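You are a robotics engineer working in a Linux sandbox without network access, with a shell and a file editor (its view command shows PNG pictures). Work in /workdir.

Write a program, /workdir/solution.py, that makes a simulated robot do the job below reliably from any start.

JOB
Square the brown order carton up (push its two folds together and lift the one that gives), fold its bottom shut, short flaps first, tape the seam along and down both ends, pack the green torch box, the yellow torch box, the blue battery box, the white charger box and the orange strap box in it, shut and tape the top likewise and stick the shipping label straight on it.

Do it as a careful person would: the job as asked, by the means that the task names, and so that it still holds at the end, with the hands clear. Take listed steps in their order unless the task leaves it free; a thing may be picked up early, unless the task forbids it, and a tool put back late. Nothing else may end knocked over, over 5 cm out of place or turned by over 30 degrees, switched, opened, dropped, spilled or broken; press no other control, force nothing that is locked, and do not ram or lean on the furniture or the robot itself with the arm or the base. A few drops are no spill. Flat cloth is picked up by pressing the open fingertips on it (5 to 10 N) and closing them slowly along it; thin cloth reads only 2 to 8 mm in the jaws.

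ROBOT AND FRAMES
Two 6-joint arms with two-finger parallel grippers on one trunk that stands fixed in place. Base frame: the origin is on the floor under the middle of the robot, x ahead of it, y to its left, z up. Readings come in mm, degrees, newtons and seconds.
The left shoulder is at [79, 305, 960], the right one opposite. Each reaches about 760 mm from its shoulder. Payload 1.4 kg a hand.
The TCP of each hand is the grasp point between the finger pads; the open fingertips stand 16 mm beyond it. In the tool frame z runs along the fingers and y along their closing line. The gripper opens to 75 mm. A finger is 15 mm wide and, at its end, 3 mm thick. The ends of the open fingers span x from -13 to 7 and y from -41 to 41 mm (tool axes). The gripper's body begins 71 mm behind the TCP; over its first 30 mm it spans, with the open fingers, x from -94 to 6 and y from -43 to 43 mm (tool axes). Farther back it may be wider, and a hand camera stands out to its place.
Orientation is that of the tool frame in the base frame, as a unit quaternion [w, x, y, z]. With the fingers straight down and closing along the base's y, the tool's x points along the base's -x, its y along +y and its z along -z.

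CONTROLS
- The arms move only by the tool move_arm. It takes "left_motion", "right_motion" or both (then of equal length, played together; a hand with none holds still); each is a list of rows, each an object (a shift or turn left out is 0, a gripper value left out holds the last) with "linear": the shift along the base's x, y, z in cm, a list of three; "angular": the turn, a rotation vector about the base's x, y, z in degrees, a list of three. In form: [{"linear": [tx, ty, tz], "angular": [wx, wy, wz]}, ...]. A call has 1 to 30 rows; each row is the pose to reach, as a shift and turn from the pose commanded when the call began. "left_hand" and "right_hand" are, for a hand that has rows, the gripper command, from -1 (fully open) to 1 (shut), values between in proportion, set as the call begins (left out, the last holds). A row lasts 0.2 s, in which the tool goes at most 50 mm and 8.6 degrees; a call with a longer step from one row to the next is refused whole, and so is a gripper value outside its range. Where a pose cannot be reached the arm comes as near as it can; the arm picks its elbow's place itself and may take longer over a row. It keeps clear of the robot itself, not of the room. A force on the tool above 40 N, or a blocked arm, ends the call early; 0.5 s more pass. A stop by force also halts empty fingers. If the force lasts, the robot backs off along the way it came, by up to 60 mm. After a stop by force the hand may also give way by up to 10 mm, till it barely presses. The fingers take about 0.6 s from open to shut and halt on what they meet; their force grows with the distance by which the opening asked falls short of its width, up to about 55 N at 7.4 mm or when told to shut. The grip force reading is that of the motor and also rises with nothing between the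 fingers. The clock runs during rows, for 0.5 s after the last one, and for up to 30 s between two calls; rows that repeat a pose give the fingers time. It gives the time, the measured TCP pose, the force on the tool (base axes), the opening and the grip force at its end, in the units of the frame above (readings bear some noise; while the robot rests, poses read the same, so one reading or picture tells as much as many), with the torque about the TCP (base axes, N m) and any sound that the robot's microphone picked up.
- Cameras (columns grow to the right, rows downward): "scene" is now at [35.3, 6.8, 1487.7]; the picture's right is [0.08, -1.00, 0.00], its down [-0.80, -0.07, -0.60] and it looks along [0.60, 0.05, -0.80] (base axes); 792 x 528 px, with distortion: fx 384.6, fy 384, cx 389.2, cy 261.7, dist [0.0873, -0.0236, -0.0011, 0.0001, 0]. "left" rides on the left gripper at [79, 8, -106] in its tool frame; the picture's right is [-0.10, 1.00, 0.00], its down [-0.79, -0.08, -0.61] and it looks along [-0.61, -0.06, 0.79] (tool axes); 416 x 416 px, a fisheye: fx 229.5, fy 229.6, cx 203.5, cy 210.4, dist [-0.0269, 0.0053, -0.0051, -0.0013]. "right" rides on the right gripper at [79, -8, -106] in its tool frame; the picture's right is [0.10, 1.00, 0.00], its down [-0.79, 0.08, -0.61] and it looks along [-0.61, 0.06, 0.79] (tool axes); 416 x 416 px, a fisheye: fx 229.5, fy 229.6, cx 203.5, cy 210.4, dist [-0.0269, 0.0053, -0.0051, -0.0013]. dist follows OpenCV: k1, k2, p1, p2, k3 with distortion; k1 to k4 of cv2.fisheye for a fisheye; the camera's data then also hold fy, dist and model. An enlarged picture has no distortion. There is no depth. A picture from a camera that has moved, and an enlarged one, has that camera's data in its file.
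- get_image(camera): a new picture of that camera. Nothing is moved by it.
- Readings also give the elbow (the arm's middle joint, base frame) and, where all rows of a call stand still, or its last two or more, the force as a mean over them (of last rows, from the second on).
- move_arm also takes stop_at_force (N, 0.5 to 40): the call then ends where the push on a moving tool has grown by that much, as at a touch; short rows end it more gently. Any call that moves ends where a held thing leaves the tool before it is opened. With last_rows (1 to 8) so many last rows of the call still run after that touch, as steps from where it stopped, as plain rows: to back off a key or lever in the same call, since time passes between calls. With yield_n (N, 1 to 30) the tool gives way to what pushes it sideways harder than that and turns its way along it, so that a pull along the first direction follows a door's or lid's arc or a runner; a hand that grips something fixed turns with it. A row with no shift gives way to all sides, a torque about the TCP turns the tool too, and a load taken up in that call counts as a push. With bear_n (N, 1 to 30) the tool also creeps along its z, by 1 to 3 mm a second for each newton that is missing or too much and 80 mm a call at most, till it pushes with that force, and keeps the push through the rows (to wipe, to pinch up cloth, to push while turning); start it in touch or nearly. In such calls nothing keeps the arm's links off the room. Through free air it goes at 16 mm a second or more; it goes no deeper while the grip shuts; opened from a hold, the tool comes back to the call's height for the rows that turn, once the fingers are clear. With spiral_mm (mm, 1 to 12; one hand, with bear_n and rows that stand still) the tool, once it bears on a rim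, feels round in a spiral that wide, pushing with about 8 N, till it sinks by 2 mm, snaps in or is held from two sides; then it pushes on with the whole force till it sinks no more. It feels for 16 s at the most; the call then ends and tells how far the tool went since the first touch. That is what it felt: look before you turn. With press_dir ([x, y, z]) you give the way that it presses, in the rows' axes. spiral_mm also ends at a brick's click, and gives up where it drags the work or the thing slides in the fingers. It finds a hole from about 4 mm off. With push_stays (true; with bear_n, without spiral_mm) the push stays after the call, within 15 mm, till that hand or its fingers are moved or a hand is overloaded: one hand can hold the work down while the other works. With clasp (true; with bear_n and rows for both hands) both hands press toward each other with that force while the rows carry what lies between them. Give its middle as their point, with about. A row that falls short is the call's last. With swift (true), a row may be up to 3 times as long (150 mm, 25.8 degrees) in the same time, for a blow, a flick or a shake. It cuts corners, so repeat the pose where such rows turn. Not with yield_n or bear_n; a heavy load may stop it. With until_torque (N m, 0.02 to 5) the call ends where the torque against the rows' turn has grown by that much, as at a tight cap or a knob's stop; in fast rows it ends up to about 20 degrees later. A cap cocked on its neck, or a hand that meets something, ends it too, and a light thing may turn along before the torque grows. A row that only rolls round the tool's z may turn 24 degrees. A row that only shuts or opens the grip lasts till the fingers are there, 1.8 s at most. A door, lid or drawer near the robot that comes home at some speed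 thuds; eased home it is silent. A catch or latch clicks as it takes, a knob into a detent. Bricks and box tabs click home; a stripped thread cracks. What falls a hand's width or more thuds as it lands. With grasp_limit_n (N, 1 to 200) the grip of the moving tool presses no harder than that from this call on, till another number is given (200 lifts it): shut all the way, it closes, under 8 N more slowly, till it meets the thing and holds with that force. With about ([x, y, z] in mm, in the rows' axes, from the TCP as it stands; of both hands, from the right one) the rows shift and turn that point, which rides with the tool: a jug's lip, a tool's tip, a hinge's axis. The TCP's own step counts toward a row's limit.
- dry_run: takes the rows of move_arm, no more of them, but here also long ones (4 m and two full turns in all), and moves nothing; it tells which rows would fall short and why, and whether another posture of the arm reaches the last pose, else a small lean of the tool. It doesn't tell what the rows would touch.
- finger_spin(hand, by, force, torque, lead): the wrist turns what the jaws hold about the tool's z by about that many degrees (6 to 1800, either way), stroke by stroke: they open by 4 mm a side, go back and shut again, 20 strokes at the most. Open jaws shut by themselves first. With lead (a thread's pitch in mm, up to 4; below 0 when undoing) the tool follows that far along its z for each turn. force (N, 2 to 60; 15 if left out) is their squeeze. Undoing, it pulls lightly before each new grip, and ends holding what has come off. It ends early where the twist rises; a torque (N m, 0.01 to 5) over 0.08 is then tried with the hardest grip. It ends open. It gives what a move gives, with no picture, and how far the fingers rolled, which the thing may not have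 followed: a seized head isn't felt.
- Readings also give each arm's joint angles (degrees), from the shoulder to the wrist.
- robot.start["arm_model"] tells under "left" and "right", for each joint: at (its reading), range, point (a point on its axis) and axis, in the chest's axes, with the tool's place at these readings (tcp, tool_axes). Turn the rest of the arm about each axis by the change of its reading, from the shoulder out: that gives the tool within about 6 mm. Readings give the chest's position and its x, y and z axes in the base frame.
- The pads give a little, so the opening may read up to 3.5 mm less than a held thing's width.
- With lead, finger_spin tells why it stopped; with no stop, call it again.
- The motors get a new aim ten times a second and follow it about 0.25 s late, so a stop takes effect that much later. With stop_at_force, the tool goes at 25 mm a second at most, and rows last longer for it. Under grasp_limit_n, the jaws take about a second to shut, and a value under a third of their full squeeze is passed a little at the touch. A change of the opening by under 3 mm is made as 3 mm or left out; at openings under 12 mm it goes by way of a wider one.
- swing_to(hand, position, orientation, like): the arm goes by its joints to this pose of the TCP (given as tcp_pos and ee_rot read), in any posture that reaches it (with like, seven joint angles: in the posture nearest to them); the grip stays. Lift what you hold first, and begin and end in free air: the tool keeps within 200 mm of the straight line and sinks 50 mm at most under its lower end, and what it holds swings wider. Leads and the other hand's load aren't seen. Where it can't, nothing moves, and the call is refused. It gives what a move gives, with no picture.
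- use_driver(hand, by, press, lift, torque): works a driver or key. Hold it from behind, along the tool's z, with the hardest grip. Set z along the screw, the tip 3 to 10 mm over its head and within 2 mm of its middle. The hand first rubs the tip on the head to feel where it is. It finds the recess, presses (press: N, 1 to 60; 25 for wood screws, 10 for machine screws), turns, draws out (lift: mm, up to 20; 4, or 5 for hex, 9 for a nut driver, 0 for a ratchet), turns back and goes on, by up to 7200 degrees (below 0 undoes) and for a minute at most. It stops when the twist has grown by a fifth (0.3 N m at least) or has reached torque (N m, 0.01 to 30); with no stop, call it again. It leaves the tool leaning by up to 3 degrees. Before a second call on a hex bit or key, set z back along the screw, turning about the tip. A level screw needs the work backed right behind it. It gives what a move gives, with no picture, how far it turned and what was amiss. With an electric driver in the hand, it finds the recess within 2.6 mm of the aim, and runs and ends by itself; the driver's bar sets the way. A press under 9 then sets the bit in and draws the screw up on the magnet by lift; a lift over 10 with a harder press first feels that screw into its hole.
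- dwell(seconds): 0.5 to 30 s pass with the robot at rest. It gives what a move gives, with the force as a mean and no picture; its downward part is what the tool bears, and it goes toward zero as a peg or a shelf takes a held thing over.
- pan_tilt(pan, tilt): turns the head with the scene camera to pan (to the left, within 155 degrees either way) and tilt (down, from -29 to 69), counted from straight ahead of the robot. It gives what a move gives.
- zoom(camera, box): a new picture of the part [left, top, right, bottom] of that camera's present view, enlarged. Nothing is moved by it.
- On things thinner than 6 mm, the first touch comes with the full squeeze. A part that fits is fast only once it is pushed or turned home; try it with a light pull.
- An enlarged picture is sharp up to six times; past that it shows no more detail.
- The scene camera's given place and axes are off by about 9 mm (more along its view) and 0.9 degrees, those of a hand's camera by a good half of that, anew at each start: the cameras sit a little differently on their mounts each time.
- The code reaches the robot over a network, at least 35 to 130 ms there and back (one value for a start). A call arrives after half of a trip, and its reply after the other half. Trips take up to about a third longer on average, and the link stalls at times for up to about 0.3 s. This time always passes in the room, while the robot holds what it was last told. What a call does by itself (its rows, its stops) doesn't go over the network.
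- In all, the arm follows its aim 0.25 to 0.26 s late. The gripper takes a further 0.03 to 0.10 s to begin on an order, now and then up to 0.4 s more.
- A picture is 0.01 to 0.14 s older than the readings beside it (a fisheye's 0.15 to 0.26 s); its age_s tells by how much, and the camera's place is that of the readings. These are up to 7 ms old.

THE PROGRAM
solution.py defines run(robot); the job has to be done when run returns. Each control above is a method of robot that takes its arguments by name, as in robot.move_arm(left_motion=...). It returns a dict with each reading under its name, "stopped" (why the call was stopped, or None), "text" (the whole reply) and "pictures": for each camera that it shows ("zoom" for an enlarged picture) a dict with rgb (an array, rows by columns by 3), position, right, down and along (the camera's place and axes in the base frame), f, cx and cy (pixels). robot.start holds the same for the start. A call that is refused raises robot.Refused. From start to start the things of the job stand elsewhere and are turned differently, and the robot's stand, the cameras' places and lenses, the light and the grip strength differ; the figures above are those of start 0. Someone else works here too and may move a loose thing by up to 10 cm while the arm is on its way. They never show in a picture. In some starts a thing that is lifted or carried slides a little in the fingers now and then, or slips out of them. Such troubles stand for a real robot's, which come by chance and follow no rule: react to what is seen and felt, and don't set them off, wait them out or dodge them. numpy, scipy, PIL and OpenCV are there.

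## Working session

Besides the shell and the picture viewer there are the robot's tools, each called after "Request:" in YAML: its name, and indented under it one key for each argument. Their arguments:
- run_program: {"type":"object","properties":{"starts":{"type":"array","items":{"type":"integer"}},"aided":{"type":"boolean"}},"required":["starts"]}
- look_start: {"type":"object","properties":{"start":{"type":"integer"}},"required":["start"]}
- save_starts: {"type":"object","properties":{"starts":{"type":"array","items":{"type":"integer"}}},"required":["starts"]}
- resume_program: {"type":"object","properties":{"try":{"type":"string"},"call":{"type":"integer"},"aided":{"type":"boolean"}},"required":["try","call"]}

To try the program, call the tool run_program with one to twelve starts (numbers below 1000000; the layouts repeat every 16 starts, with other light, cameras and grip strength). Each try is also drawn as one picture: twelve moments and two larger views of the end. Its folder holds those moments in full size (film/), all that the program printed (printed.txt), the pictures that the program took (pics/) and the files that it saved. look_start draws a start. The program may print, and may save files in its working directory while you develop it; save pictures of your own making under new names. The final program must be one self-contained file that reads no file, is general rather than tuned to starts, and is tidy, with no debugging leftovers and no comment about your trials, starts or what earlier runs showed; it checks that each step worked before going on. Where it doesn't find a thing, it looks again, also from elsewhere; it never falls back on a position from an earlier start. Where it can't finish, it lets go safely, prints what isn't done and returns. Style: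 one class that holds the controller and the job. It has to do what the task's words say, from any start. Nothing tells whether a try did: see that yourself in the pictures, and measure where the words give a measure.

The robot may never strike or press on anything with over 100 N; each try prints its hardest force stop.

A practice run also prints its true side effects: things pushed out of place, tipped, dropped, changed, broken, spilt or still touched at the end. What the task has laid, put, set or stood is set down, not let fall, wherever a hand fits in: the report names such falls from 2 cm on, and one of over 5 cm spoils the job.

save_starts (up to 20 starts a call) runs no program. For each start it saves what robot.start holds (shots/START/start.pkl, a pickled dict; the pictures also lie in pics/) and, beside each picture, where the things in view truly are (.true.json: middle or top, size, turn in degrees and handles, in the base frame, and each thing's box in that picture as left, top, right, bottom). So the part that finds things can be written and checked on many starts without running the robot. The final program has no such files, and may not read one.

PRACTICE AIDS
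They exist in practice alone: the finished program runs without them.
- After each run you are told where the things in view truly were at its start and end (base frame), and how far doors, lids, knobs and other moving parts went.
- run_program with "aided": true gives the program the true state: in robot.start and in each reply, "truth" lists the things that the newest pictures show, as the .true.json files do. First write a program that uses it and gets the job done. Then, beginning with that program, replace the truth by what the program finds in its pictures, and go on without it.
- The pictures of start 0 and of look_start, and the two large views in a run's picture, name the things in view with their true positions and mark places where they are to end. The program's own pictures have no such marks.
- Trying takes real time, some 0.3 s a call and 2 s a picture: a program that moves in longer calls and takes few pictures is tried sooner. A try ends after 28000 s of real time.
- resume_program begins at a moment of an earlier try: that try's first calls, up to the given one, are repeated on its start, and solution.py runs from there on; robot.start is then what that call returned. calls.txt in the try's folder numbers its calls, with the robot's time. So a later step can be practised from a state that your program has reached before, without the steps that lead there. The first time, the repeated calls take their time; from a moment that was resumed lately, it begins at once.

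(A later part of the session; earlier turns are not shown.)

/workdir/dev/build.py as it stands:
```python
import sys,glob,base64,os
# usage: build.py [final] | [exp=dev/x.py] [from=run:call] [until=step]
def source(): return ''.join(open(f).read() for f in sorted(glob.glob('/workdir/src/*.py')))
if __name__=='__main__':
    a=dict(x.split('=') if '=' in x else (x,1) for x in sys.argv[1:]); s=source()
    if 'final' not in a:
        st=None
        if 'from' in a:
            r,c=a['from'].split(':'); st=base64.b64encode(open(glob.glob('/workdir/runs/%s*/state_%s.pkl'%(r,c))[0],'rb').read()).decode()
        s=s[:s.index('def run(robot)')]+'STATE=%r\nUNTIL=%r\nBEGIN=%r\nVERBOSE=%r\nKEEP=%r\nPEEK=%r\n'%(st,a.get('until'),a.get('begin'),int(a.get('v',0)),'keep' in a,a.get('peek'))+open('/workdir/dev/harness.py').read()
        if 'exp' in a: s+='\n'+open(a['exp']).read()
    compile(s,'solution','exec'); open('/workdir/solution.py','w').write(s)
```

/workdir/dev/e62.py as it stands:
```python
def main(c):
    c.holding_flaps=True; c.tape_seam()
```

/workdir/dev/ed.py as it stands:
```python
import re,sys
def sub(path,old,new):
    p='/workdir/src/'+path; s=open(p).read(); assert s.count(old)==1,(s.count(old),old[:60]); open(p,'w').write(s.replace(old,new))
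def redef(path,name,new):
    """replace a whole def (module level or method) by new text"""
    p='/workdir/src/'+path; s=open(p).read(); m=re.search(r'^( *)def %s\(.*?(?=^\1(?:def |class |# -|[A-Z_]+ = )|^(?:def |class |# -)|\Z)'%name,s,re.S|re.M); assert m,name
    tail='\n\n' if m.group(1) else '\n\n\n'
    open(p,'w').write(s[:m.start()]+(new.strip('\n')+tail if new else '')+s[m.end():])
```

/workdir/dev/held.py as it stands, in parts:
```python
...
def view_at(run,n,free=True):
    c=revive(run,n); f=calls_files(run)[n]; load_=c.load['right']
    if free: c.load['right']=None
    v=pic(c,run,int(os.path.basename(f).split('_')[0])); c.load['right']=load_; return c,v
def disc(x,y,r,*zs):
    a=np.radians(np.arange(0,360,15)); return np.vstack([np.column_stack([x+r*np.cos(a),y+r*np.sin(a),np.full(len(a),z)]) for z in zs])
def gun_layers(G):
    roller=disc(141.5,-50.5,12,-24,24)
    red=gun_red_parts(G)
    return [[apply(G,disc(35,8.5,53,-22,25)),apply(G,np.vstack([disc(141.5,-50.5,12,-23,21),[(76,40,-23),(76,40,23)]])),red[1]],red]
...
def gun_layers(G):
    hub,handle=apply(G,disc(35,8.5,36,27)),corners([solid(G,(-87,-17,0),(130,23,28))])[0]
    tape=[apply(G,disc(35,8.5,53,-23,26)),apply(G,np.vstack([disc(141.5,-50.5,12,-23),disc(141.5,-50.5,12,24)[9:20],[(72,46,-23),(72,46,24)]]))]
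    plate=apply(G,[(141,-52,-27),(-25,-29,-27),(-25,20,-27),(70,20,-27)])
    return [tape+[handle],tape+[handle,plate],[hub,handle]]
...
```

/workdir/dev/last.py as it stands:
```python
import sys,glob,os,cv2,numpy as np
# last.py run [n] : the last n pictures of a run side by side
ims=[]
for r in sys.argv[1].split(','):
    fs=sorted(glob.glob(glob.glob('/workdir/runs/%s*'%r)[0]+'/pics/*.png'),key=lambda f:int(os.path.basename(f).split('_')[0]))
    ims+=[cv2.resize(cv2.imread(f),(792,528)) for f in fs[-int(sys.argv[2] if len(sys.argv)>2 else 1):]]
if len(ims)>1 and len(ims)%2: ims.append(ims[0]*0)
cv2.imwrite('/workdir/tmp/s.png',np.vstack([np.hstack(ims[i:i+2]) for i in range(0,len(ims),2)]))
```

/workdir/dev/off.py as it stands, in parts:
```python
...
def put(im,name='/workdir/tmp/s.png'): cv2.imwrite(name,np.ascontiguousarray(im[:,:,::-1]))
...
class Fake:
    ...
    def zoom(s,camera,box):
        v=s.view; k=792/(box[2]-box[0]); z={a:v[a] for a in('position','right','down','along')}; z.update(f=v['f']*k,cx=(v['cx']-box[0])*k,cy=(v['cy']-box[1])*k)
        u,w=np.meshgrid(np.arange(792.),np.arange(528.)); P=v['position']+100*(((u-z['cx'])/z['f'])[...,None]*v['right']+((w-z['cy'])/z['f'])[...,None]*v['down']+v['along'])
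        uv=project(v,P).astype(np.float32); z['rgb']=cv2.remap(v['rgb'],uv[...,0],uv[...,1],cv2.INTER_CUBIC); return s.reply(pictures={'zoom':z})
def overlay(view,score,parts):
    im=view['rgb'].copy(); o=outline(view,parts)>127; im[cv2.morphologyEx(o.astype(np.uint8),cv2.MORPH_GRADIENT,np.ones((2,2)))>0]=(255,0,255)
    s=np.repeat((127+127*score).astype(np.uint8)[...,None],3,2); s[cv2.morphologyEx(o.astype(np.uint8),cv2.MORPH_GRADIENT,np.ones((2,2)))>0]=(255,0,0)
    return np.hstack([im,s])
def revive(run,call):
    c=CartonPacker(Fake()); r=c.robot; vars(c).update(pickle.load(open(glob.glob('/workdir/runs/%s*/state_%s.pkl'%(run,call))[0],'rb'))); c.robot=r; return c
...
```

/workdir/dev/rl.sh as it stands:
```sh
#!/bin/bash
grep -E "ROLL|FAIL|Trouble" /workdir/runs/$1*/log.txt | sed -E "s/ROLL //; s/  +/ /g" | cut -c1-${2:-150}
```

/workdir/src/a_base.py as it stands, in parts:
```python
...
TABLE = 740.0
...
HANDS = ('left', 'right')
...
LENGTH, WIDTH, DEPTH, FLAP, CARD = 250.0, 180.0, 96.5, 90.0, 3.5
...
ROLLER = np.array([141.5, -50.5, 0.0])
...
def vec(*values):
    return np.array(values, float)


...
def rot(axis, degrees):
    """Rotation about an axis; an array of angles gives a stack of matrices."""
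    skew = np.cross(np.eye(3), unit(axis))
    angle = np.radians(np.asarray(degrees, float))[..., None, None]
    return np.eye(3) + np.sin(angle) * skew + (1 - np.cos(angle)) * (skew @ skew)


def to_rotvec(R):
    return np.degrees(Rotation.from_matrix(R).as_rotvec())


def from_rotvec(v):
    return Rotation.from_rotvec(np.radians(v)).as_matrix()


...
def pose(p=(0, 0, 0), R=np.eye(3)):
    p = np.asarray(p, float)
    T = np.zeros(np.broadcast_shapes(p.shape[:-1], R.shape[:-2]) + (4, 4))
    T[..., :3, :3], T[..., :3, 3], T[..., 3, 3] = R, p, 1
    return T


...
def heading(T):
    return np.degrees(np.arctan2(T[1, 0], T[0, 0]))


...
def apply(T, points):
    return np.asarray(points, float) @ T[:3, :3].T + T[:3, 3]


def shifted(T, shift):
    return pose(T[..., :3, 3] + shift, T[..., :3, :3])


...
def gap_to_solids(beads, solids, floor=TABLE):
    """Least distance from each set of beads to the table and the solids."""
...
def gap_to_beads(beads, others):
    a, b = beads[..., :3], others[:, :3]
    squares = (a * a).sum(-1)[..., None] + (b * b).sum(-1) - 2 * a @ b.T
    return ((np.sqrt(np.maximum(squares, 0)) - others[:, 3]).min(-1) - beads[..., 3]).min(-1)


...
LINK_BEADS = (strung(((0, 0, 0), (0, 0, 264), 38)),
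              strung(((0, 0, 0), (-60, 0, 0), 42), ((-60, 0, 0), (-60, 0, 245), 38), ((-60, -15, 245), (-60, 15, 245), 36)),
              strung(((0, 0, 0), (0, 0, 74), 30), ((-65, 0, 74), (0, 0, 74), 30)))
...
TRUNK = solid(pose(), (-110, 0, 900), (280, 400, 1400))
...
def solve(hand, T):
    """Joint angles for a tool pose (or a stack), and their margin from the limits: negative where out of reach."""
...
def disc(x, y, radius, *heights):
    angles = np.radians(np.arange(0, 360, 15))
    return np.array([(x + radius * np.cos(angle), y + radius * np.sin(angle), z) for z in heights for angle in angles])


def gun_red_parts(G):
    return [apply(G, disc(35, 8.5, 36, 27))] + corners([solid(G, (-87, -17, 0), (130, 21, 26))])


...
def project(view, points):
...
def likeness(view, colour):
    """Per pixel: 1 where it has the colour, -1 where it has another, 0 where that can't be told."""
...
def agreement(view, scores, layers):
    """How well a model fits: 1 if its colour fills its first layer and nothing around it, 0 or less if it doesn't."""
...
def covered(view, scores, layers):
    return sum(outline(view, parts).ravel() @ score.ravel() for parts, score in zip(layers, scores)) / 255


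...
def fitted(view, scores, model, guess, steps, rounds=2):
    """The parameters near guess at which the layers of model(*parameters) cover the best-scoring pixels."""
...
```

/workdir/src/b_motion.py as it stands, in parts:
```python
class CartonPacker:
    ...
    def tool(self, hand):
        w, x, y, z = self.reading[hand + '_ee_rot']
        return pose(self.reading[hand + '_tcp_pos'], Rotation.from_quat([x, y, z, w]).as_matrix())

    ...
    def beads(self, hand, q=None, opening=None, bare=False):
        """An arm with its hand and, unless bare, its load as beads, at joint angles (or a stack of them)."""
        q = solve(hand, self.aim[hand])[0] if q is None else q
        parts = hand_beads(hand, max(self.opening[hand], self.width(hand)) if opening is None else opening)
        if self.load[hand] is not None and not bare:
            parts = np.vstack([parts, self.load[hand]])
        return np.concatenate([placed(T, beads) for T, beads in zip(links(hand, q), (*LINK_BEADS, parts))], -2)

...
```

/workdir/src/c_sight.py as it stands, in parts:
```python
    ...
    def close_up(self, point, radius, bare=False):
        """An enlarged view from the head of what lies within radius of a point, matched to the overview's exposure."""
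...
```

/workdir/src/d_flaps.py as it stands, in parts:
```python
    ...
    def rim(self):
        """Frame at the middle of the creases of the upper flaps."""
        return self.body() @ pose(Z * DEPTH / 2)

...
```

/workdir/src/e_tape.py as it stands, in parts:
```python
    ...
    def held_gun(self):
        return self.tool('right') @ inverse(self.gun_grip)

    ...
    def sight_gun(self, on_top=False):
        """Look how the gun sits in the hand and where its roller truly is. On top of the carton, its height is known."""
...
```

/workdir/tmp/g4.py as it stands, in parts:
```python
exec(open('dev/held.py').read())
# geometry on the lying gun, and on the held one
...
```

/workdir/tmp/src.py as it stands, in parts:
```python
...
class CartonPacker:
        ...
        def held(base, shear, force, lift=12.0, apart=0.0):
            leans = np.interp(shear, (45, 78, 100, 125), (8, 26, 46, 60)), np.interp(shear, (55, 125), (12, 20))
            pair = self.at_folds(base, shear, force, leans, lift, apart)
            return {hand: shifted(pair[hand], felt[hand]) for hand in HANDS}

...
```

Request:
resume_program:
  try: "102_start1"
  call: 117
  aided: true

```text
start 1: the program ran to its end; ended at 278 s after 29 calls; force stops 0; side effects: od gun is still touched; od carton front bottom is still touched; picture: runs/107_start1/film.png
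truly, at the start (base frame, mm): brown order carton middle [391.0, 179.0, 742.0], turned -83.0 degrees; green torch box middle [487.0, 437.0, 776.0], turned 117.0 degrees; brown order carton inside top [349.0, 174.0, 833.0], turned -83.0 degrees; yellow torch box middle [567.0, 478.0, 776.0], turned 117.0 degrees; blue battery box middle [662.0, 467.0, 759.0], turned 117.0 degrees; white charger box middle [616.0, 560.0, 765.0], turned 117.0 degrees; orange strap box middle [702.0, 545.0, 760.0], turned 117.0 degrees; shipping label middle [542.0, -360.0, 823.0], turned -85.0 degrees; brown order carton back bottom flap middle [321.0, -11.0, 752.0], turned to 0.0 degrees (shut 90.0, open 0.0); brown order carton front bottom flap middle [298.0, 167.0, 742.0], turned to 0.0 degrees (shut 90.0, open 0.0); brown order carton back wall middle [414.0, 1.0, 752.0], turned to 178.0 degrees (shut 90.0, open 0.0); brown order carton left bottom flap middle [297.0, 202.0, 749.0], turned to 0.0 degrees (shut 90.0, open 0.0); brown order carton left wall middle [386.0, 214.0, 749.0], turned to 2.0 degrees (shut 90.0, open 0.0); brown order carton back top flap middle [507.0, 13.0, 752.0], turned to 0.0 degrees (shut 90.0, open 0.0); brown order carton left top flap middle [476.0, 226.0, 749.0], turned to 0.0 degrees (shut 90.0, open 0.0); brown order carton front top flap middle [484.0, 191.0, 742.0], turned to 0.0 degrees (shut 90.0, open 0.0)
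truly, at the end (base frame, mm): brown order carton middle [337.0, 3.0, 879.0], turned -92.0 degrees; green torch box middle [487.0, 437.0, 776.0], turned 117.0 degrees; brown order carton inside top [429.0, 0.0, 921.0], turned -92.0 degrees; yellow torch box middle [567.0, 478.0, 776.0], turned 117.0 degrees; blue battery box middle [662.0, 467.0, 759.0], turned 117.0 degrees; white charger box middle [616.0, 560.0, 765.0], turned 117.0 degrees; orange strap box middle [702.0, 545.0, 760.0], turned 117.0 degrees; shipping label middle [542.0, -360.0, 823.0], turned -85.0 degrees; brown order carton front bottom flap middle [383.0, 1.0, 927.0], turned to 90.2 degrees (shut 90.0, open 0.0); red tape gun middle [394.0, 258.0, 1007.0], turned -80.0 degrees; brown order carton left bottom flap middle [434.0, 84.0, 923.0], turned to 89.9 degrees (shut 90.0, open 0.0); brown order carton right bottom flap middle [425.0, -78.0, 923.0], turned to 89.9 degrees (shut 90.0, open 0.0); brown order carton back bottom flap middle [476.0, 4.0, 927.0], turned to 90.2 degrees (shut 90.0, open 0.0); brown order carton left wall middle [434.0, 130.0, 879.0], turned to 92.0 degrees (shut 90.0, open 0.0); brown order carton front top flap middle [337.0, 3.0, 785.0], turned to 0.2 degrees (shut 90.0, open 0.0); brown order carton right wall middle [425.0, -124.0, 879.0], turned to 92.0 degrees (shut 90.0, open 0.0)
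truly, parts that move: brown order carton back bottom flap turns from 90 (shut) to 0 (open) degrees: 0 at the start, -0.4 to 90.3 on the way, 90.2 at the end; brown order carton front bottom flap turns from 90 (shut) to 0 (open) degrees: 0 at the start, -1.3 to 90.3 on the way, 90.2 at the end; brown order carton back wall turns from 90 (shut) to 0 (open) degrees: 178 at the start, 45 to 178 on the way, 88 at the end; brown order carton left bottom flap turns from 90 (shut) to 0 (open) degrees: 0 at the start, 0 to 90 on the way, 89.9 at the end; brown order carton left wall turns from 90 (shut) to 0 (open) degrees: 2 at the start, 2 to 135 on the way, 92 at the end; brown order carton back top flap turns from 90 (shut) to 0 (open) degrees: 0 at the start, 0 to 10.7 on the way, 4.9 at the end; brown order carton left top flap turns from 90 (shut) to 0 (open) degrees: 0 at the start, 0 to 0 on the way, 0 at the end; brown order carton front top flap turns from 90 (shut) to 0 (open) degrees: 0 at the start, -2.9 to 2.9 on the way, 0.2 at the end
#145 ! roll:1404<_roll:1946 ['the right forearm leant on something, up to 6 N']
#146 ! roll:1404<_roll:1946 ['right hand out of reach, approached as far as the arm can: row 4 (row 4: the arm is stretched; short by 6.0 mm and 2.0 degrees)', 'the right forearm leant on something, up to 7 N']
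#146 FAILED RuntimeError('right hand out of reach, approached as far as the arm can') play:648<play:1879<go:682<roll:1404<_roll:1946<tape_left_end:1492
#146 END step 6 t=278 cpu=8
```

```bash
cd /workdir; bash dev/rl.sh 107; python3 dev/last.py 107 4
```

```text
#128 sight [ 5.7 -2.3 -8. ] ('centre err', array([-1.8, -1.1, 4. ]), 87.0, 79, 90, 91)
#129 (-140.5, -55) (6, 0) -> [ 0.6 -133.8 -49.7] []
#130 (-140.5, -8) (4, 0) -> [ 0.4 -136.7 -6.6] ['rip']
#131 (-132, 12) (1.8, -0.7) -> [ -2.3 -120.1 15.8] ['rip']
#132 (-90, 12) (1.5, -6) -> [ -1.1 -81.6 13.5] ['rip']
#133 sight [ 7.7 -2.9 -10.5] ('centre err', array([-1.8, 0.4, -1.2]), 93.0, 103, 90, 88)
#134 (22, 12) (1, -6.5) -> [-0.3 22.8 12.2] ['rip', 'rip']
#139 (50, 12) (0, -5.5) -> [ 0.9 49.5 9.1] ['rip', 'rip']
#140 sight [-5. -5.3 -1. ] ('centre err', array([-4.8, -5.4, 9.2]), -74.0, -66, 89, 96)
#141 (110, 12) (1, -6.5) -> [ 0.5 115.6 10.3] ['rip', 'rip']
#145 (141, -10) (-0.5, -0.5) -> [ 0.4 139. 7.8] []
#146 FAILED RuntimeError('right hand out of reach, approached as far as the arm can') play:648<play:1879<go:682<roll:1404<_roll:1946<tape_left_end:149
```

```bash
cd /workdir; cat > tmp/g5.py <<'E'
exec(open('dev/held.py').read().split('def disc')[0])
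ims=[]
for run,n,on in [(a.split(':')[0],int(a.split(':')[1]),int(a.split(':')[2])) for a in sys.argv[1:]]:
    c=revive(run,n-1); d,v=view_at(run,n); t=d.truth['red tape gun']; c.close_up=lambda *a,**k:v; G0=c.held_gun(); g0=c.gun_grip.copy()
    c.sight_gun(bool(on)); G=shifted(c.held_gun(),c.roller_error)
    print(run,n,'err',c.roller_error,'roller moved',apply(G,ROLLER)-apply(G0,ROLLER),'turn',to_rotvec(G[:3,:3]@G0[:3,:3].T),'centre',G0[:3,3]-t['centre'],G[:3,3]-t['centre'],'yaw',t['yaw'],round(heading(G0)),round(heading(G)),'tilt',t['tilt'],*(round(np.degrees(np.arccos(x[2,2])),1) for x in (G0,G)))
    ims.append(overlay(v,np.maximum(likeness(v,'tape'),likeness(v,'red')),gun_layers(G)[0]))
put(cv2.resize(np.vstack(ims),None,fx=1.5,fy=1.5) if len(ims)<4 else np.vstack([np.hstack(ims[i:i+2]) for i in range(0,len(ims)-1,2)]))
E
python3 tmp/g5.py 107:128:0 107:133:1 107:140:1
```

```text
107 128 err [ 5.7 -2.3 -8. ] roller moved [10.7 -3.1 -8.3] turn [-0.2 -0.3 -3.3] centre [-7.5  1.1 12. ] [-1.8 -1.1  4. ] yaw 87.0 84 79 tilt 90 90.8 91.1
107 133 err [  7.7  -2.9 -10.5] roller moved [ 3.3 -0.4 -9.5] turn [ 0.6  2.2 -2.9] centre [-7.   2.3  9. ] [-1.8  0.4 -1.2] yaw 93.0 87 103 tilt 90 90.3 88.1
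107 140 err [-5.  -5.3 -1. ] roller moved [19.8  8.1 -7.5] turn [ 2.9 -1.   8.8] centre [-8.2 -2.1 12.7] [-4.8 -5.4  9.2] yaw -74.0 -75 -66 tilt 89 94.2 96.0
```

View /workdir/tmp/s.png

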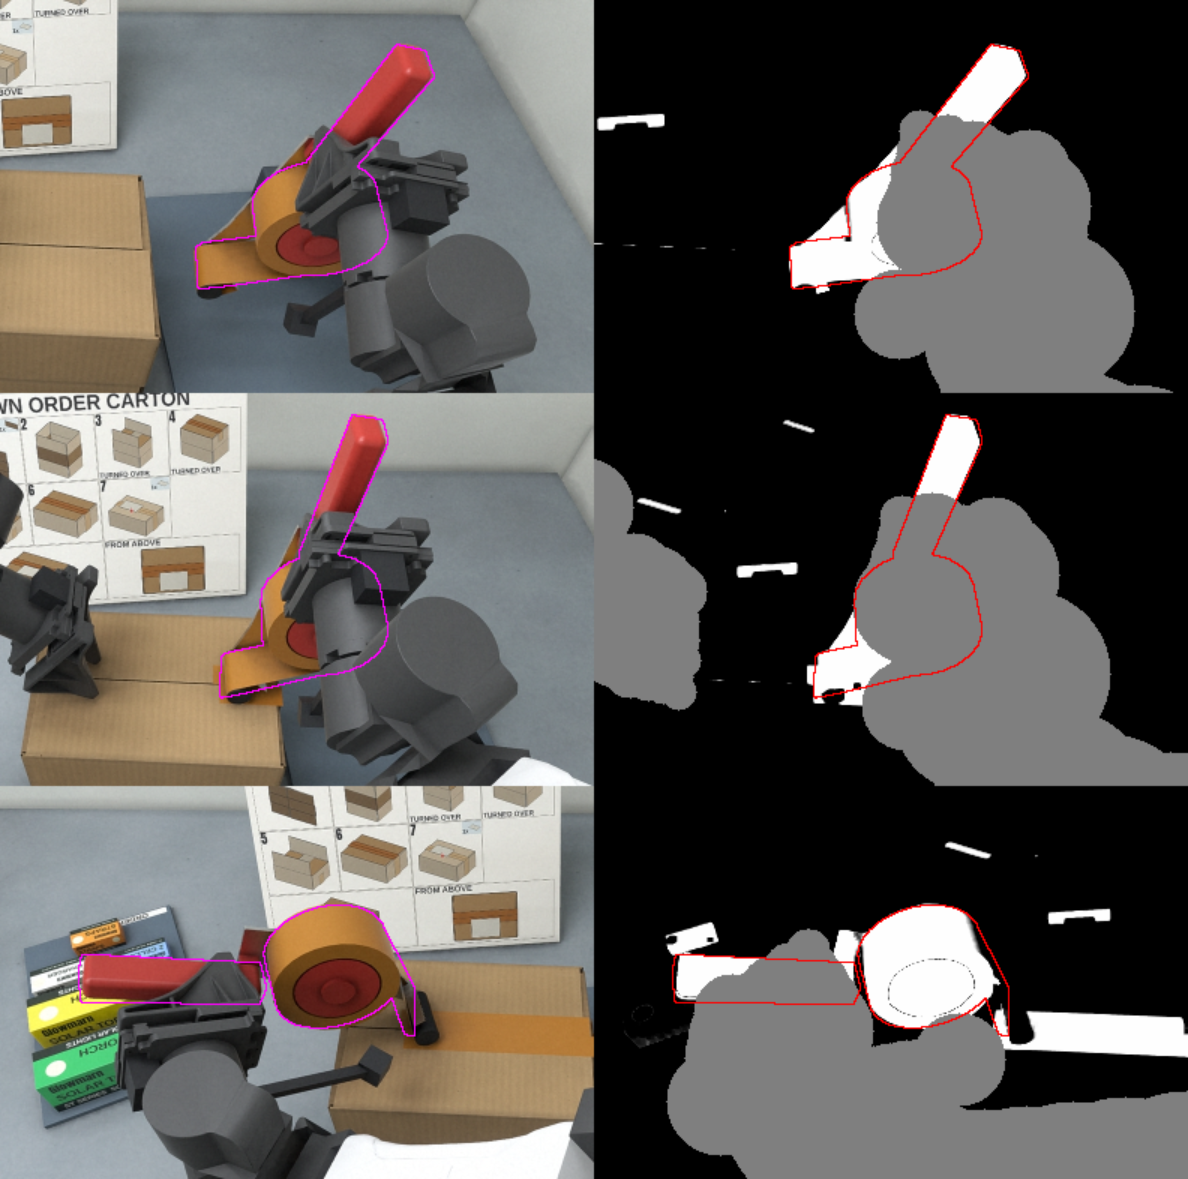

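```bash
cd /workdir; cat > tmp/p3.py <<'E'
exec(open('dev/ed.py').read())
redef('a_base.py','gun_layers','''
def gun_layers(G, from_behind):
    """What is red or tape on the gun; that with its side plate, which mirrors the tape; what is red; and the bare roller."""
    roll, red = apply(G, disc(35, 8.5, 53, -23, 26)), gun_red_parts(G)
    strip = apply(G, np.vstack([disc(*ROLLER[:2], 12, -23), disc(*ROLLER[:2], 12, 24)[9:20], [(72, 46, -23), (72, 46, 24)]]))
    plate = apply(G, [(141, -52, -27), (-25, -29, -27), (-25, 20, -27), (70, 20, -27)])
    if from_behind:
        return [[roll, *red], [roll, plate, *red], red, [apply(G, disc(*ROLLER[:2], 10, -24, 25))]]
    return [[roll, strip, *red], [roll, strip, plate, *red], red, [apply(G, disc(*ROLLER[:2], 11, 25))]]
''')
redef('e_tape.py','sight_gun','''
    def sight_gun(self, on_top=False):
        """Look where the roller truly is and whether the gun has turned in the jaws. On the carton, the roller's height is known."""
        def seen_at(*error):
            return pose(roller + error[:3], from_rotvec(error[3:]) @ G[:3, :3]) @ pose(-ROLLER)

        def model(*error):
            return gun_layers(seen_at(*error), from_behind=G[1, 0] < -0.6)

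        def turned(angle):
            error = (tcp - roller) - rot(G[:3, 1], angle) @ (tcp - roller)
            return vec(*error[:2], self.rim()[2, 3] + CARD / 2 + 12 - roller[2] if on_top else -7, *(angle * G[:3, 1]))

        G, tcp = self.held_gun(), self.tool('right')[:3, 3]
        roller = apply(G, ROLLER)
        view = self.close_up(apply(G, (10, -15, 0)), 170, bare=True)
        tape, red, dark = (likeness(view, colour) for colour in ('tape', 'red', 'dark'))
        both = np.maximum(tape, red)
        scores = [score * (120 / view['f']) ** 2 for score in (both.clip(-1, 0), both.clip(0), (red.clip(0) - tape.clip(0)) / 2, dark)]
        error = max((fitted(view, scores, model, turned(angle), (8, 8, 0.01 if on_top else 2, 1.5, 1.5, 1.5)) for angle in (0, -9, 9)),
                    key=lambda error: covered(view, scores, model(*error)) - 0.02 * error[3:] @ error[3:])
        if agreement(view, [both], model(*error)) < 0.3:
            raise RuntimeError('the tape gun is not where the hand should hold it')
        if abs(error[3:] @ G[:3, 1]) > 5:
            self.gun_grip[:3, :3] = rot(Y, -error[3:] @ G[:3, 1]) @ self.gun_grip[:3, :3]
        self.roller_error = roller + error[:3] - apply(self.held_gun(), ROLLER)
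''')
E
python3 tmp/p3.py; sed -i 's/gun_layers(G)\[0\]/sum(gun_layers(G,G[1,0]<-0.6)[::3],[])/' tmp/g5.py; python3 tmp/g5.py 107:128:0 107:133:1 107:140:1 104:170:0 104:172:0 105:141:1
```

```text
107 128 err [ 5.8 -1.9 -7.5] roller moved [ 5.8 -1.9 -7.5] turn [0. 0. 0.] centre [-7.5  1.1 12. ] [-1.7 -0.8  4.5] yaw 87.0 84 84 tilt 90 90.8 90.8
107 133 err [ 4.1 -2.1 -9.5] roller moved [ 4.1 -2.1 -9.5] turn [0. 0. 0.] centre [-7.   2.3  9. ] [-3.   0.2 -0.5] yaw 93.0 87 87 tilt 90 90.3 90.3
107 140 err [13.7 -3.8 -7.6] roller moved [13.7 -3.8 -7.6] turn [0. 0. 0.] centre [-8.2 -2.1 12.7] [ 5.5 -5.9  5.2] yaw -74.0 -75 -75 tilt 89 94.2 94.2
104 170 err [ 3.  -0.1 -7.3] roller moved [ 3.  -0.1 -7.3] turn [0. 0. 0.] centre [-6.2 -0.1 12.9] [-3.2 -0.1  5.5] yaw 88.0 83 83 tilt 90 90.9 90.9
104 172 err [ 2.9  0.1 -7.9] roller moved [ 2.9  0.1 -7.9] turn [0. 0. 0.] centre [-6.2  0.  12.2] [-3.4  0.1  4.3] yaw 89.0 84 84 tilt 90 90.7 90.7
105 141 err [  3.4  -3.3 -10.5] roller moved [  3.4  -3.3 -10.5] turn [0. 0. 0.] centre [-6.5  2.1  9.4] [-3.1 -1.2 -1.1] yaw 97.0 89 89 tilt 89 90.2 90.2
```

View /workdir/tmp/s.png

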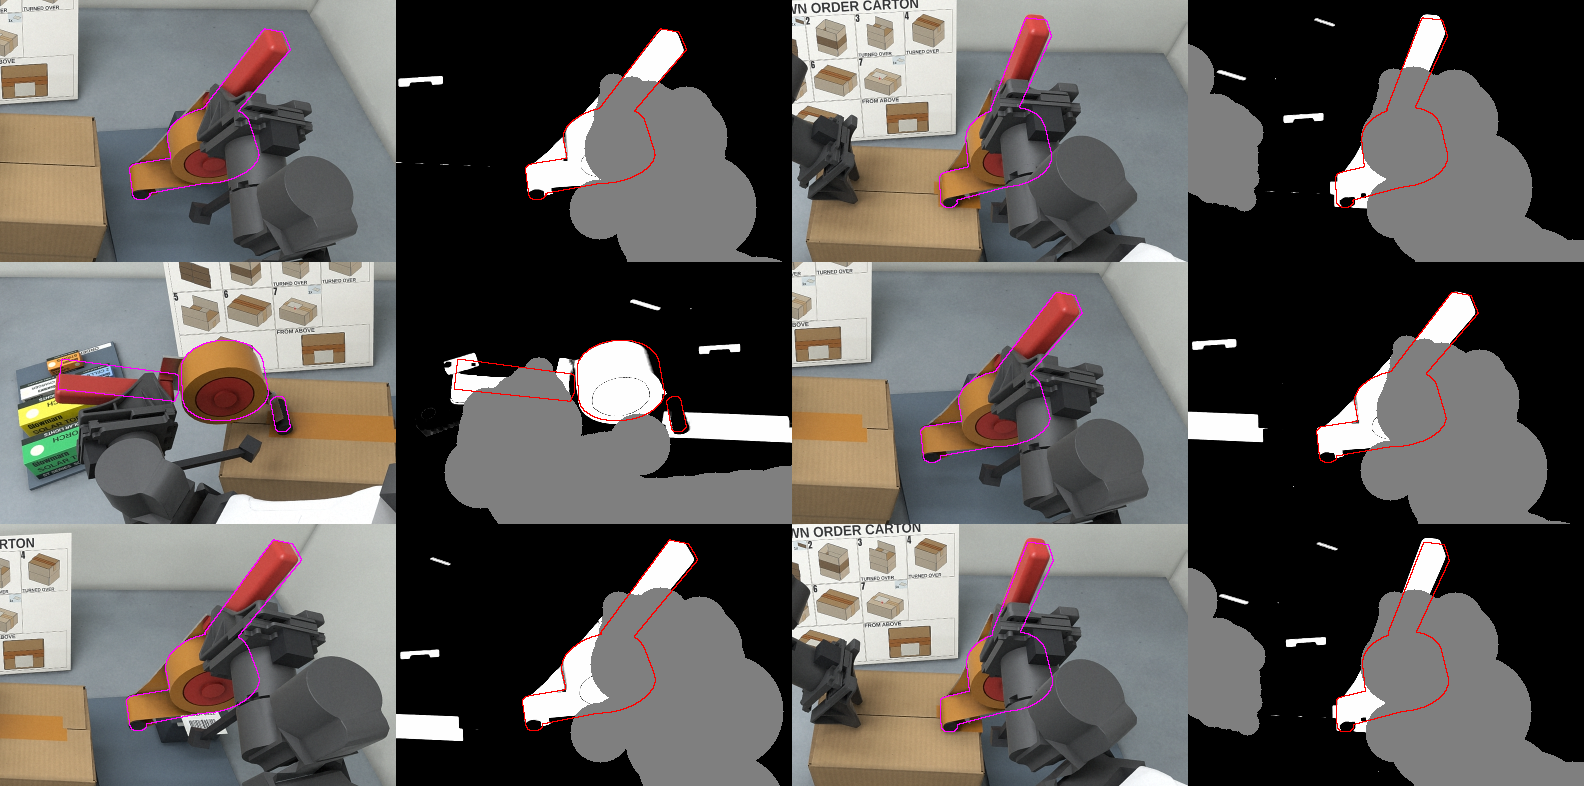

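```bash
cd /workdir; python3 dev/build.py exp=dev/e62.py from=102_start1:117 keep
```

```text
(no output)
```

Request:
resume_program:
  try: "102_start1"
  call: 117
  aided: true

```text
start 1: the program ran to its end; ended at 317 s after 41 calls; force stops 0; side effects: none; picture: runs/108_start1/film.png
truly, at the start (base frame, mm): brown order carton middle [391.0, 179.0, 742.0], turned -83.0 degrees; green torch box middle [487.0, 437.0, 776.0], turned 117.0 degrees; brown order carton inside top [349.0, 174.0, 833.0], turned -83.0 degrees; yellow torch box middle [567.0, 478.0, 776.0], turned 117.0 degrees; blue battery box middle [662.0, 467.0, 759.0], turned 117.0 degrees; white charger box middle [616.0, 560.0, 765.0], turned 117.0 degrees; orange strap box middle [702.0, 545.0, 760.0], turned 117.0 degrees; shipping label middle [542.0, -360.0, 823.0], turned -85.0 degrees; brown order carton back bottom flap middle [321.0, -11.0, 752.0], turned to 0.0 degrees (shut 90.0, open 0.0); brown order carton front bottom flap middle [298.0, 167.0, 742.0], turned to 0.0 degrees (shut 90.0, open 0.0); brown order carton back wall middle [414.0, 1.0, 752.0], turned to 178.0 degrees (shut 90.0, open 0.0); brown order carton left bottom flap middle [297.0, 202.0, 749.0], turned to 0.0 degrees (shut 90.0, open 0.0); brown order carton left wall middle [386.0, 214.0, 749.0], turned to 2.0 degrees (shut 90.0, open 0.0); brown order carton back top flap middle [507.0, 13.0, 752.0], turned to 0.0 degrees (shut 90.0, open 0.0); brown order carton left top flap middle [476.0, 226.0, 749.0], turned to 0.0 degrees (shut 90.0, open 0.0); brown order carton front top flap middle [484.0, 191.0, 742.0], turned to 0.0 degrees (shut 90.0, open 0.0)
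truly, at the end (base frame, mm): brown order carton middle [336.0, 0.0, 879.0], turned -95.0 degrees; green torch box middle [487.0, 437.0, 776.0], turned 117.0 degrees; brown order carton inside top [427.0, -9.0, 921.0], turned -95.0 degrees; yellow torch box middle [567.0, 478.0, 776.0], turned 117.0 degrees; blue battery box middle [662.0, 467.0, 759.0], turned 117.0 degrees; white charger box middle [616.0, 560.0, 765.0], turned 117.0 degrees; orange strap box middle [702.0, 545.0, 760.0], turned 117.0 degrees; shipping label middle [542.0, -360.0, 823.0], turned -85.0 degrees; red tape gun middle [389.0, -363.0, 777.0], turned -96.0 degrees
truly, parts that move: brown order carton back bottom flap turns from 90 (shut) to 0 (open) degrees: 0 at the start, 0 to 90.3 on the way, 89.9 at the end; brown order carton front bottom flap turns from 90 (shut) to 0 (open) degrees: 0 at the start, 0 to 90.3 on the way, 90.2 at the end; brown order carton back wall turns from 90 (shut) to 0 (open) degrees: 178 at the start, 88 to 178 on the way, 88 at the end; brown order carton left bottom flap turns from 90 (shut) to 0 (open) degrees: 0 at the start, 0 to 90 on the way, 89.9 at the end; brown order carton left wall turns from 90 (shut) to 0 (open) degrees: 2 at the start, 2 to 92 on the way, 92 at the end; brown order carton back top flap turns from 90 (shut) to 0 (open) degrees: 0 at the start, 0 to 0 on the way, 0 at the end; brown order carton left top flap turns from 90 (shut) to 0 (open) degrees: 0 at the start, 0 to 0 on the way, 0 at the end; brown order carton front top flap turns from 90 (shut) to 0 (open) degrees: 0 at the start, 0 to 2.9 on the way, 1.7 at the end
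#148 ! roll:1406<_roll:1949 ['the right forearm leant on something, up to 4 N']
#149 ! tape_seam:1539<main:1957 ['the right forearm leant on something, up to 6 N']
#158 FAILED RuntimeError('the tape has a gap') tape_seam:1546<main:1957<run:1940
#158 END step 6 t=317 cpu=10
```

```bash
cd /workdir; bash dev/rl.sh 108; python3 dev/last.py 108 4
```

```text
#128 sight [ 6.3 -1.8 -7.6] ('centre err', array([-1.3, -0.3, 3.3]), 89.0, 87, 89, 90)
#129 (-140.5, -55) (6, 0) -> [ 1.6 -132.7 -48.9] []
#130 (-140.5, -8) (4, 0) -> [ 1.3 -136.3 -5.6] ['rip']
#131 (-132, 12) (1.8, -0.7) -> [ -1.4 -119.7 16. ] ['rip']
#132 (-90, 12) (1.5, -6) -> [ -0.9 -81.8 13.5] ['rip', 'rip']
#133 sight [ 8.3 -1.3 -9.1] ('centre err', array([ 1.4, 0.9, -1.6]), 84.0, 87, 90, 90)
#134 (22, 12) (1, -6.5) -> [ 0.8 23.9 12. ] ['rip', 'rip', 'rip']
#139 (50, 12) (0, -5.5) -> [ 2.1 49. 12.3] ['rip', 'rip']
#140 sight [11.8 -2.2 -9.4] ('centre err', array([ 5.7, -5.4, 4.4]), -73.0, -74, 94, 95)
#141 (110, 12) (1, -6.5) -> [ 0.8 113.7 12.9] ['rip', 'rip']
#145 (141, -10) (-0.5, -0.5) -> [ 0. 143.6 -8.5] []
#146 (140.5, -14) (-4, 0) -> [ -0.6 138.4 -11.5] ['rip']
#147 (140.5, -62) (-5, 0) -> [ 0. 133.8 -52.9] []
#148 (155.5, -55) () -> [ 0.5 157.4 -42.4] []
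#151 (0, 40) () -> [ 3.3 2. 43.7] ['snap']
#158 FAILED RuntimeError('the tape has a gap') tape_seam:1546<main:1957<run:1940
```

View /workdir/tmp/s.png

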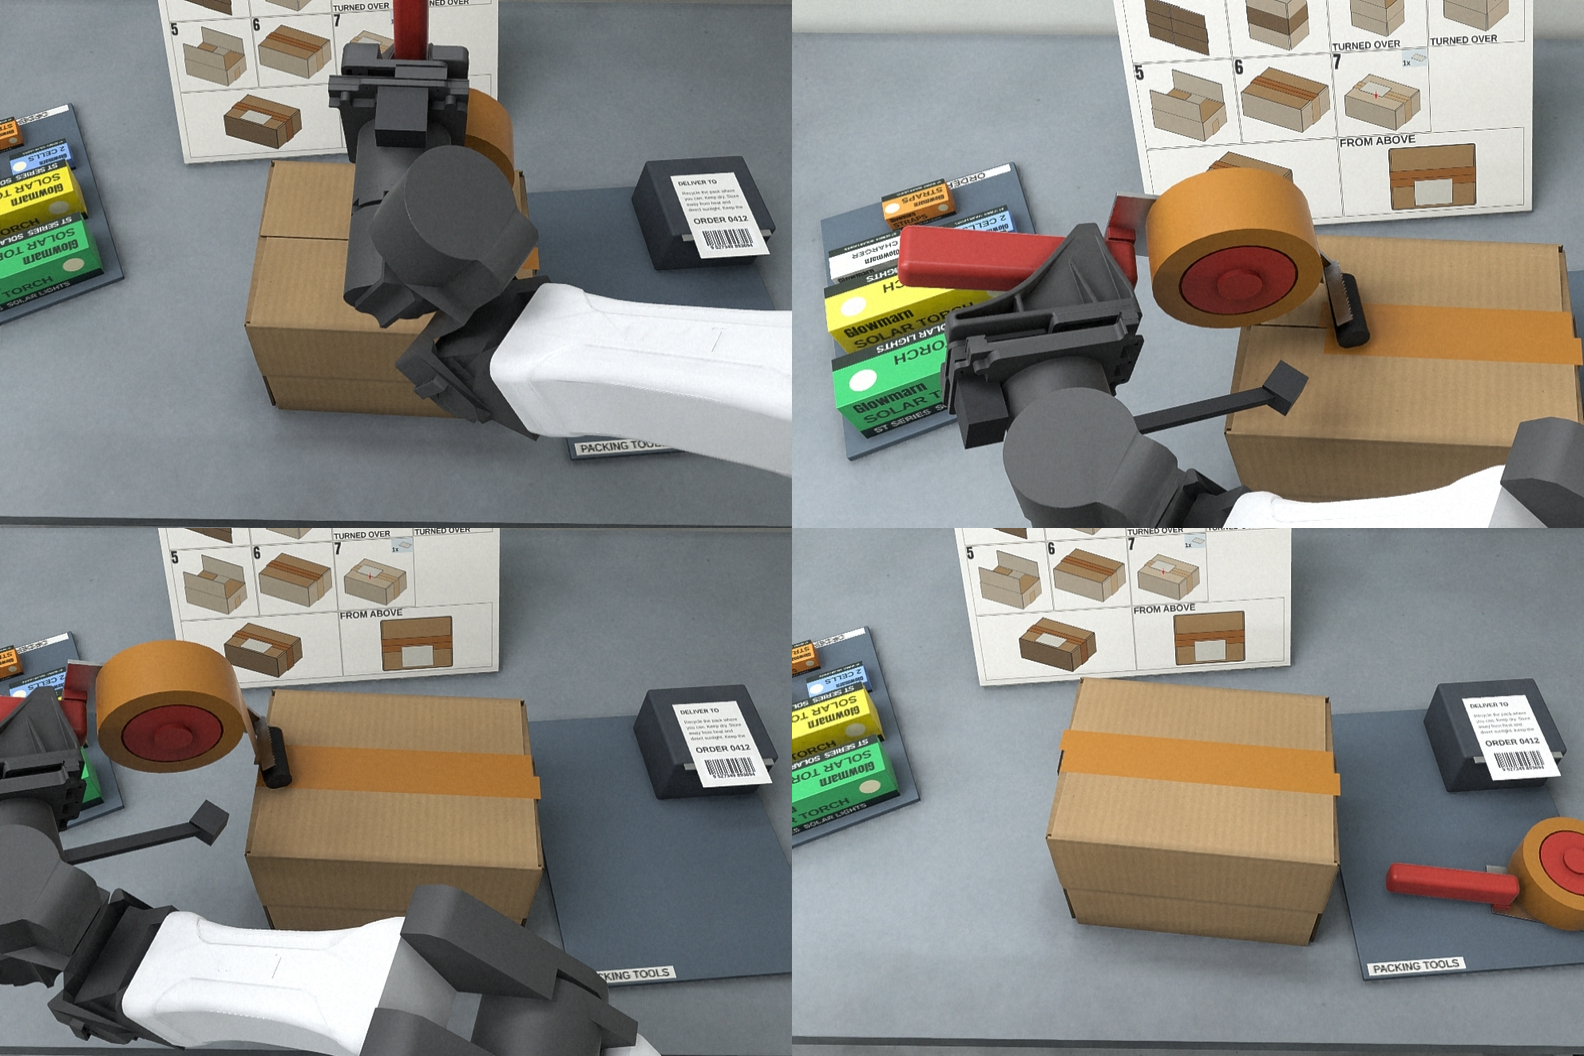

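```bash
cd /workdir; cat > tmp/t7.py <<'E'
exec(open('dev/off.py').read())
for run,n in [(a.split(':')[0],int(a.split(':')[1])) for a in sys.argv[1:]]:
    c=revive(run,n); q=solve('right',c.tool('right'))[0]; b=c.beads('right',q); l=c.beads('left',solve('left',c.tool('left'))[0]); n0,n1=len(LINK_BEADS[0]),len(LINK_BEADS[1])
    fore=b[n0:n0+n1]; print(run,n,q,'fore: carton',gap_to_solids(fore,c.solids['carton'],0).round(),'table',(fore[:,2]-fore[:,3]-TABLE).min().round(),'left',gap_to_beads(fore,l).round(),'trunk',gap_to_solids(fore,[TRUNK],0).round(),'ends',fore[3,:3],fore[-1,:3],c.place,'aim margin',solve('right',c.aim['right'])[1].round())
E
python3 tmp/t7.py 108:145 108:146 108:147 108:148 108:149 108:150 107:145 102_start1:148 102_start1:150; ls runs/108_start1/film
```

```text
108 145 [ 75.   66.5  48.6 -41.8 137.7 -76.9] fore: carton 130.0 table 238.0 left 50.0 trunk 56.0 ends [ 134.3  -22.2 1119.5] [ 177.1  196.  1015.6] [423.7   0.8  -1.5] aim margin 15.0
108 146 [ 74.9  66.7  49.4 -42.8 138.4 -77.7] fore: carton 127.0 table 233.0 left 51.0 trunk 56.0 ends [ 135.1  -21.1 1118.3] [ 177.8  195.3 1010.6] [423.7   0.8  -1.5] aim margin 16.0
108 147 [ 74.8  71.8  50.1 -49.1 139.  -79.4] fore: carton 107.0 table 186.0 left 47.0 trunk 59.0 ends [ 139.3   -8.2 1093.6] [179.4 196.6 964.3] [423.7   0.8  -1.5] aim margin 18.0
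108 148 [ 75.3  76.2  37.7 -42.3 138.4 -78. ] fore: carton 119.0 table 201.0 left 38.0 trunk 58.0 ends [ 136.3   -9.2 1078. ] [178.6 211.3 978.6] [423.7   0.8  -1.5] aim margin 7.0
108 149 [ 75.3  76.2  37.8 -42.4 138.4 -78. ] fore: carton 119.0 table 201.0 left 38.0 trunk 58.0 ends [ 136.2   -9.1 1078. ] [178.5 211.3 978.5] [423.7   0.8  -1.5] aim margin 7.0
108 150 [ 75.3  76.3  37.9 -42.6 138.4 -78.1] fore: carton 119.0 table 199.0 left 67.0 trunk 58.0 ends [ 136.3   -8.8 1077.4] [178.4 211.2 977.2] [423.7   0.8  -1.5] aim margin 7.0
107 145 [ 74.3  77.7  19.2 -14.8 143.6 -74. ] fore: carton 147.0 table 234.0 left 37.0 trunk 63.0 ends [ 137.1  -25.5 1075.9] [ 188.4  212.7 1046.5] [423.7   1.   -1.4] aim margin 0.0
102_start1 148 [ 73.1  69.4  55.5 -51.6 135.2 -75.4] fore: carton 98.0 table 184.0 left 63.0 trunk 65.0 ends [ 147.4  -11.5 1102. ] [191.3 185.1 961.7] [433.2   0.1  -0.2] aim margin 23.0
102_start1 150 [ 73.5  72.9  47.3 -46.7 134.7 -74.7] fore: carton 104.0 table 189.0 left 55.0 trunk 65.0 ends [ 145.9  -10.  1089.7] [191.7 197.4 966.6] [433.2   0.1  -0.2] aim margin 14.0
00_207s.png
01_219s.png
02_219s.png
03_231s.png
04_243s.png
05_261s.png
06_261s.png
07_276s.png
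08_295s.png
09_312s.png
10_312s.png
11_317s.png
```

View /workdir/runs/108_start1/film.png

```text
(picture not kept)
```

```bash
cd /workdir; cat > tmp/t8.py <<'E'
exec(open('dev/off.py').read())
for run,n in (('108',149),('108',147),('107',145),('102_start1',150)):
    c=revive(run,n); q=solve('right',c.tool('right'))[0]; ql=solve('left',c.tool('left'))[0]; b=c.beads('right',q); l=c.beads('left',ql)
    D=np.linalg.norm(b[:,None,:3]-l[None,:,:3],axis=-1)-b[:,None,3]-l[None,:,3]
    for k in np.argsort(D.ravel())[:3]:
        i,j=np.unravel_index(k,D.shape); print(run,n,i,j,b[i],l[j],D[i,j].round())
    print(ql,[len(x) for x in LINK_BEADS])
c=revive('108',146)
v=dict(c.head,rgb=cv2.imread('runs/108_start1/film/07_276s.png')[:,:,::-1].copy()); print(v['rgb'].shape)
k=v['rgb'].shape[1]/792; im=cv2.resize(v['rgb'],(1584,1056),interpolation=cv2.INTER_CUBIC)
for h in HANDS:
    b=c.beads(h,solve(h,c.tool(h))[0])[:32]; d=(b[:,:3]-v['position'])@v['along']
    for p,r in zip(project(v,b[:,:3]),v['f']*b[:,3]/d): cv2.circle(im,tuple(int(2*x) for x in p),int(2*r),(255,0,0) if h=='left' else (0,160,0),1)
put(im[400:,:1200])
E
python3 tmp/t8.py
```

```text
108 149 8 40 [ 130.1  -32.7 1023.1   42. ] [ 229.    -6.1 1007.9   24. ] 38.0
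108 149 9 40 [ 133.1  -20.9 1050.5   42. ] [ 229.    -6.1 1007.9   24. ] 40.0
108 149 7 40 [ 130.1  -32.7 1023.1   38. ] [ 229.    -6.1 1007.9   24. ] 42.0
[ 47.5  10.7 101.6  37.8 113.1  61.7] [8, 13, 8]
108 147 8 40 [ 131.   -38.7 1042.6   42. ] [221.2  -4.8 984.1  24. ] 47.0
108 147 13 40 [ 154.9   49.2 1056.6   38. ] [221.2  -4.8 984.1  24. ] 50.0
108 147 7 40 [ 131.   -38.7 1042.6   38. ] [221.2  -4.8 984.1  24. ] 51.0
[ 47.8  11.3 107.   32.4 110.8  61.8] [8, 13, 8]
107 145 8 40 [ 135.1  -32.4 1016.3   42. ] [224.7   9.2 986.5  24. ] 37.0
107 145 20 3 [ 188.4  212.7 1046.5   36. ] [  90.9  266.5 1070.2   38. ] 40.0
107 145 7 40 [ 135.1  -32.4 1016.3   38. ] [224.7   9.2 986.5  24. ] 41.0
[ 47.3  13.1 102.8  39.8 114.4  58.4] [8, 13, 8]
102_start1 150 8 40 [ 137.3  -38.9 1037.8   42. ] [244.6 -21.1 985.1  24. ] 55.0
102_start1 150 7 40 [ 137.3  -38.9 1037.8   38. ] [244.6 -21.1 985.1  24. ] 59.0
102_start1 150 25 3 [ 220.9  243.3 1050.    30. ] [  95.6  262.7 1068.7   38. ] 60.0
[ 46.4  16.2 100.9  33.8 110.7  63.6] [8, 13, 8]
(400, 640, 3)
```

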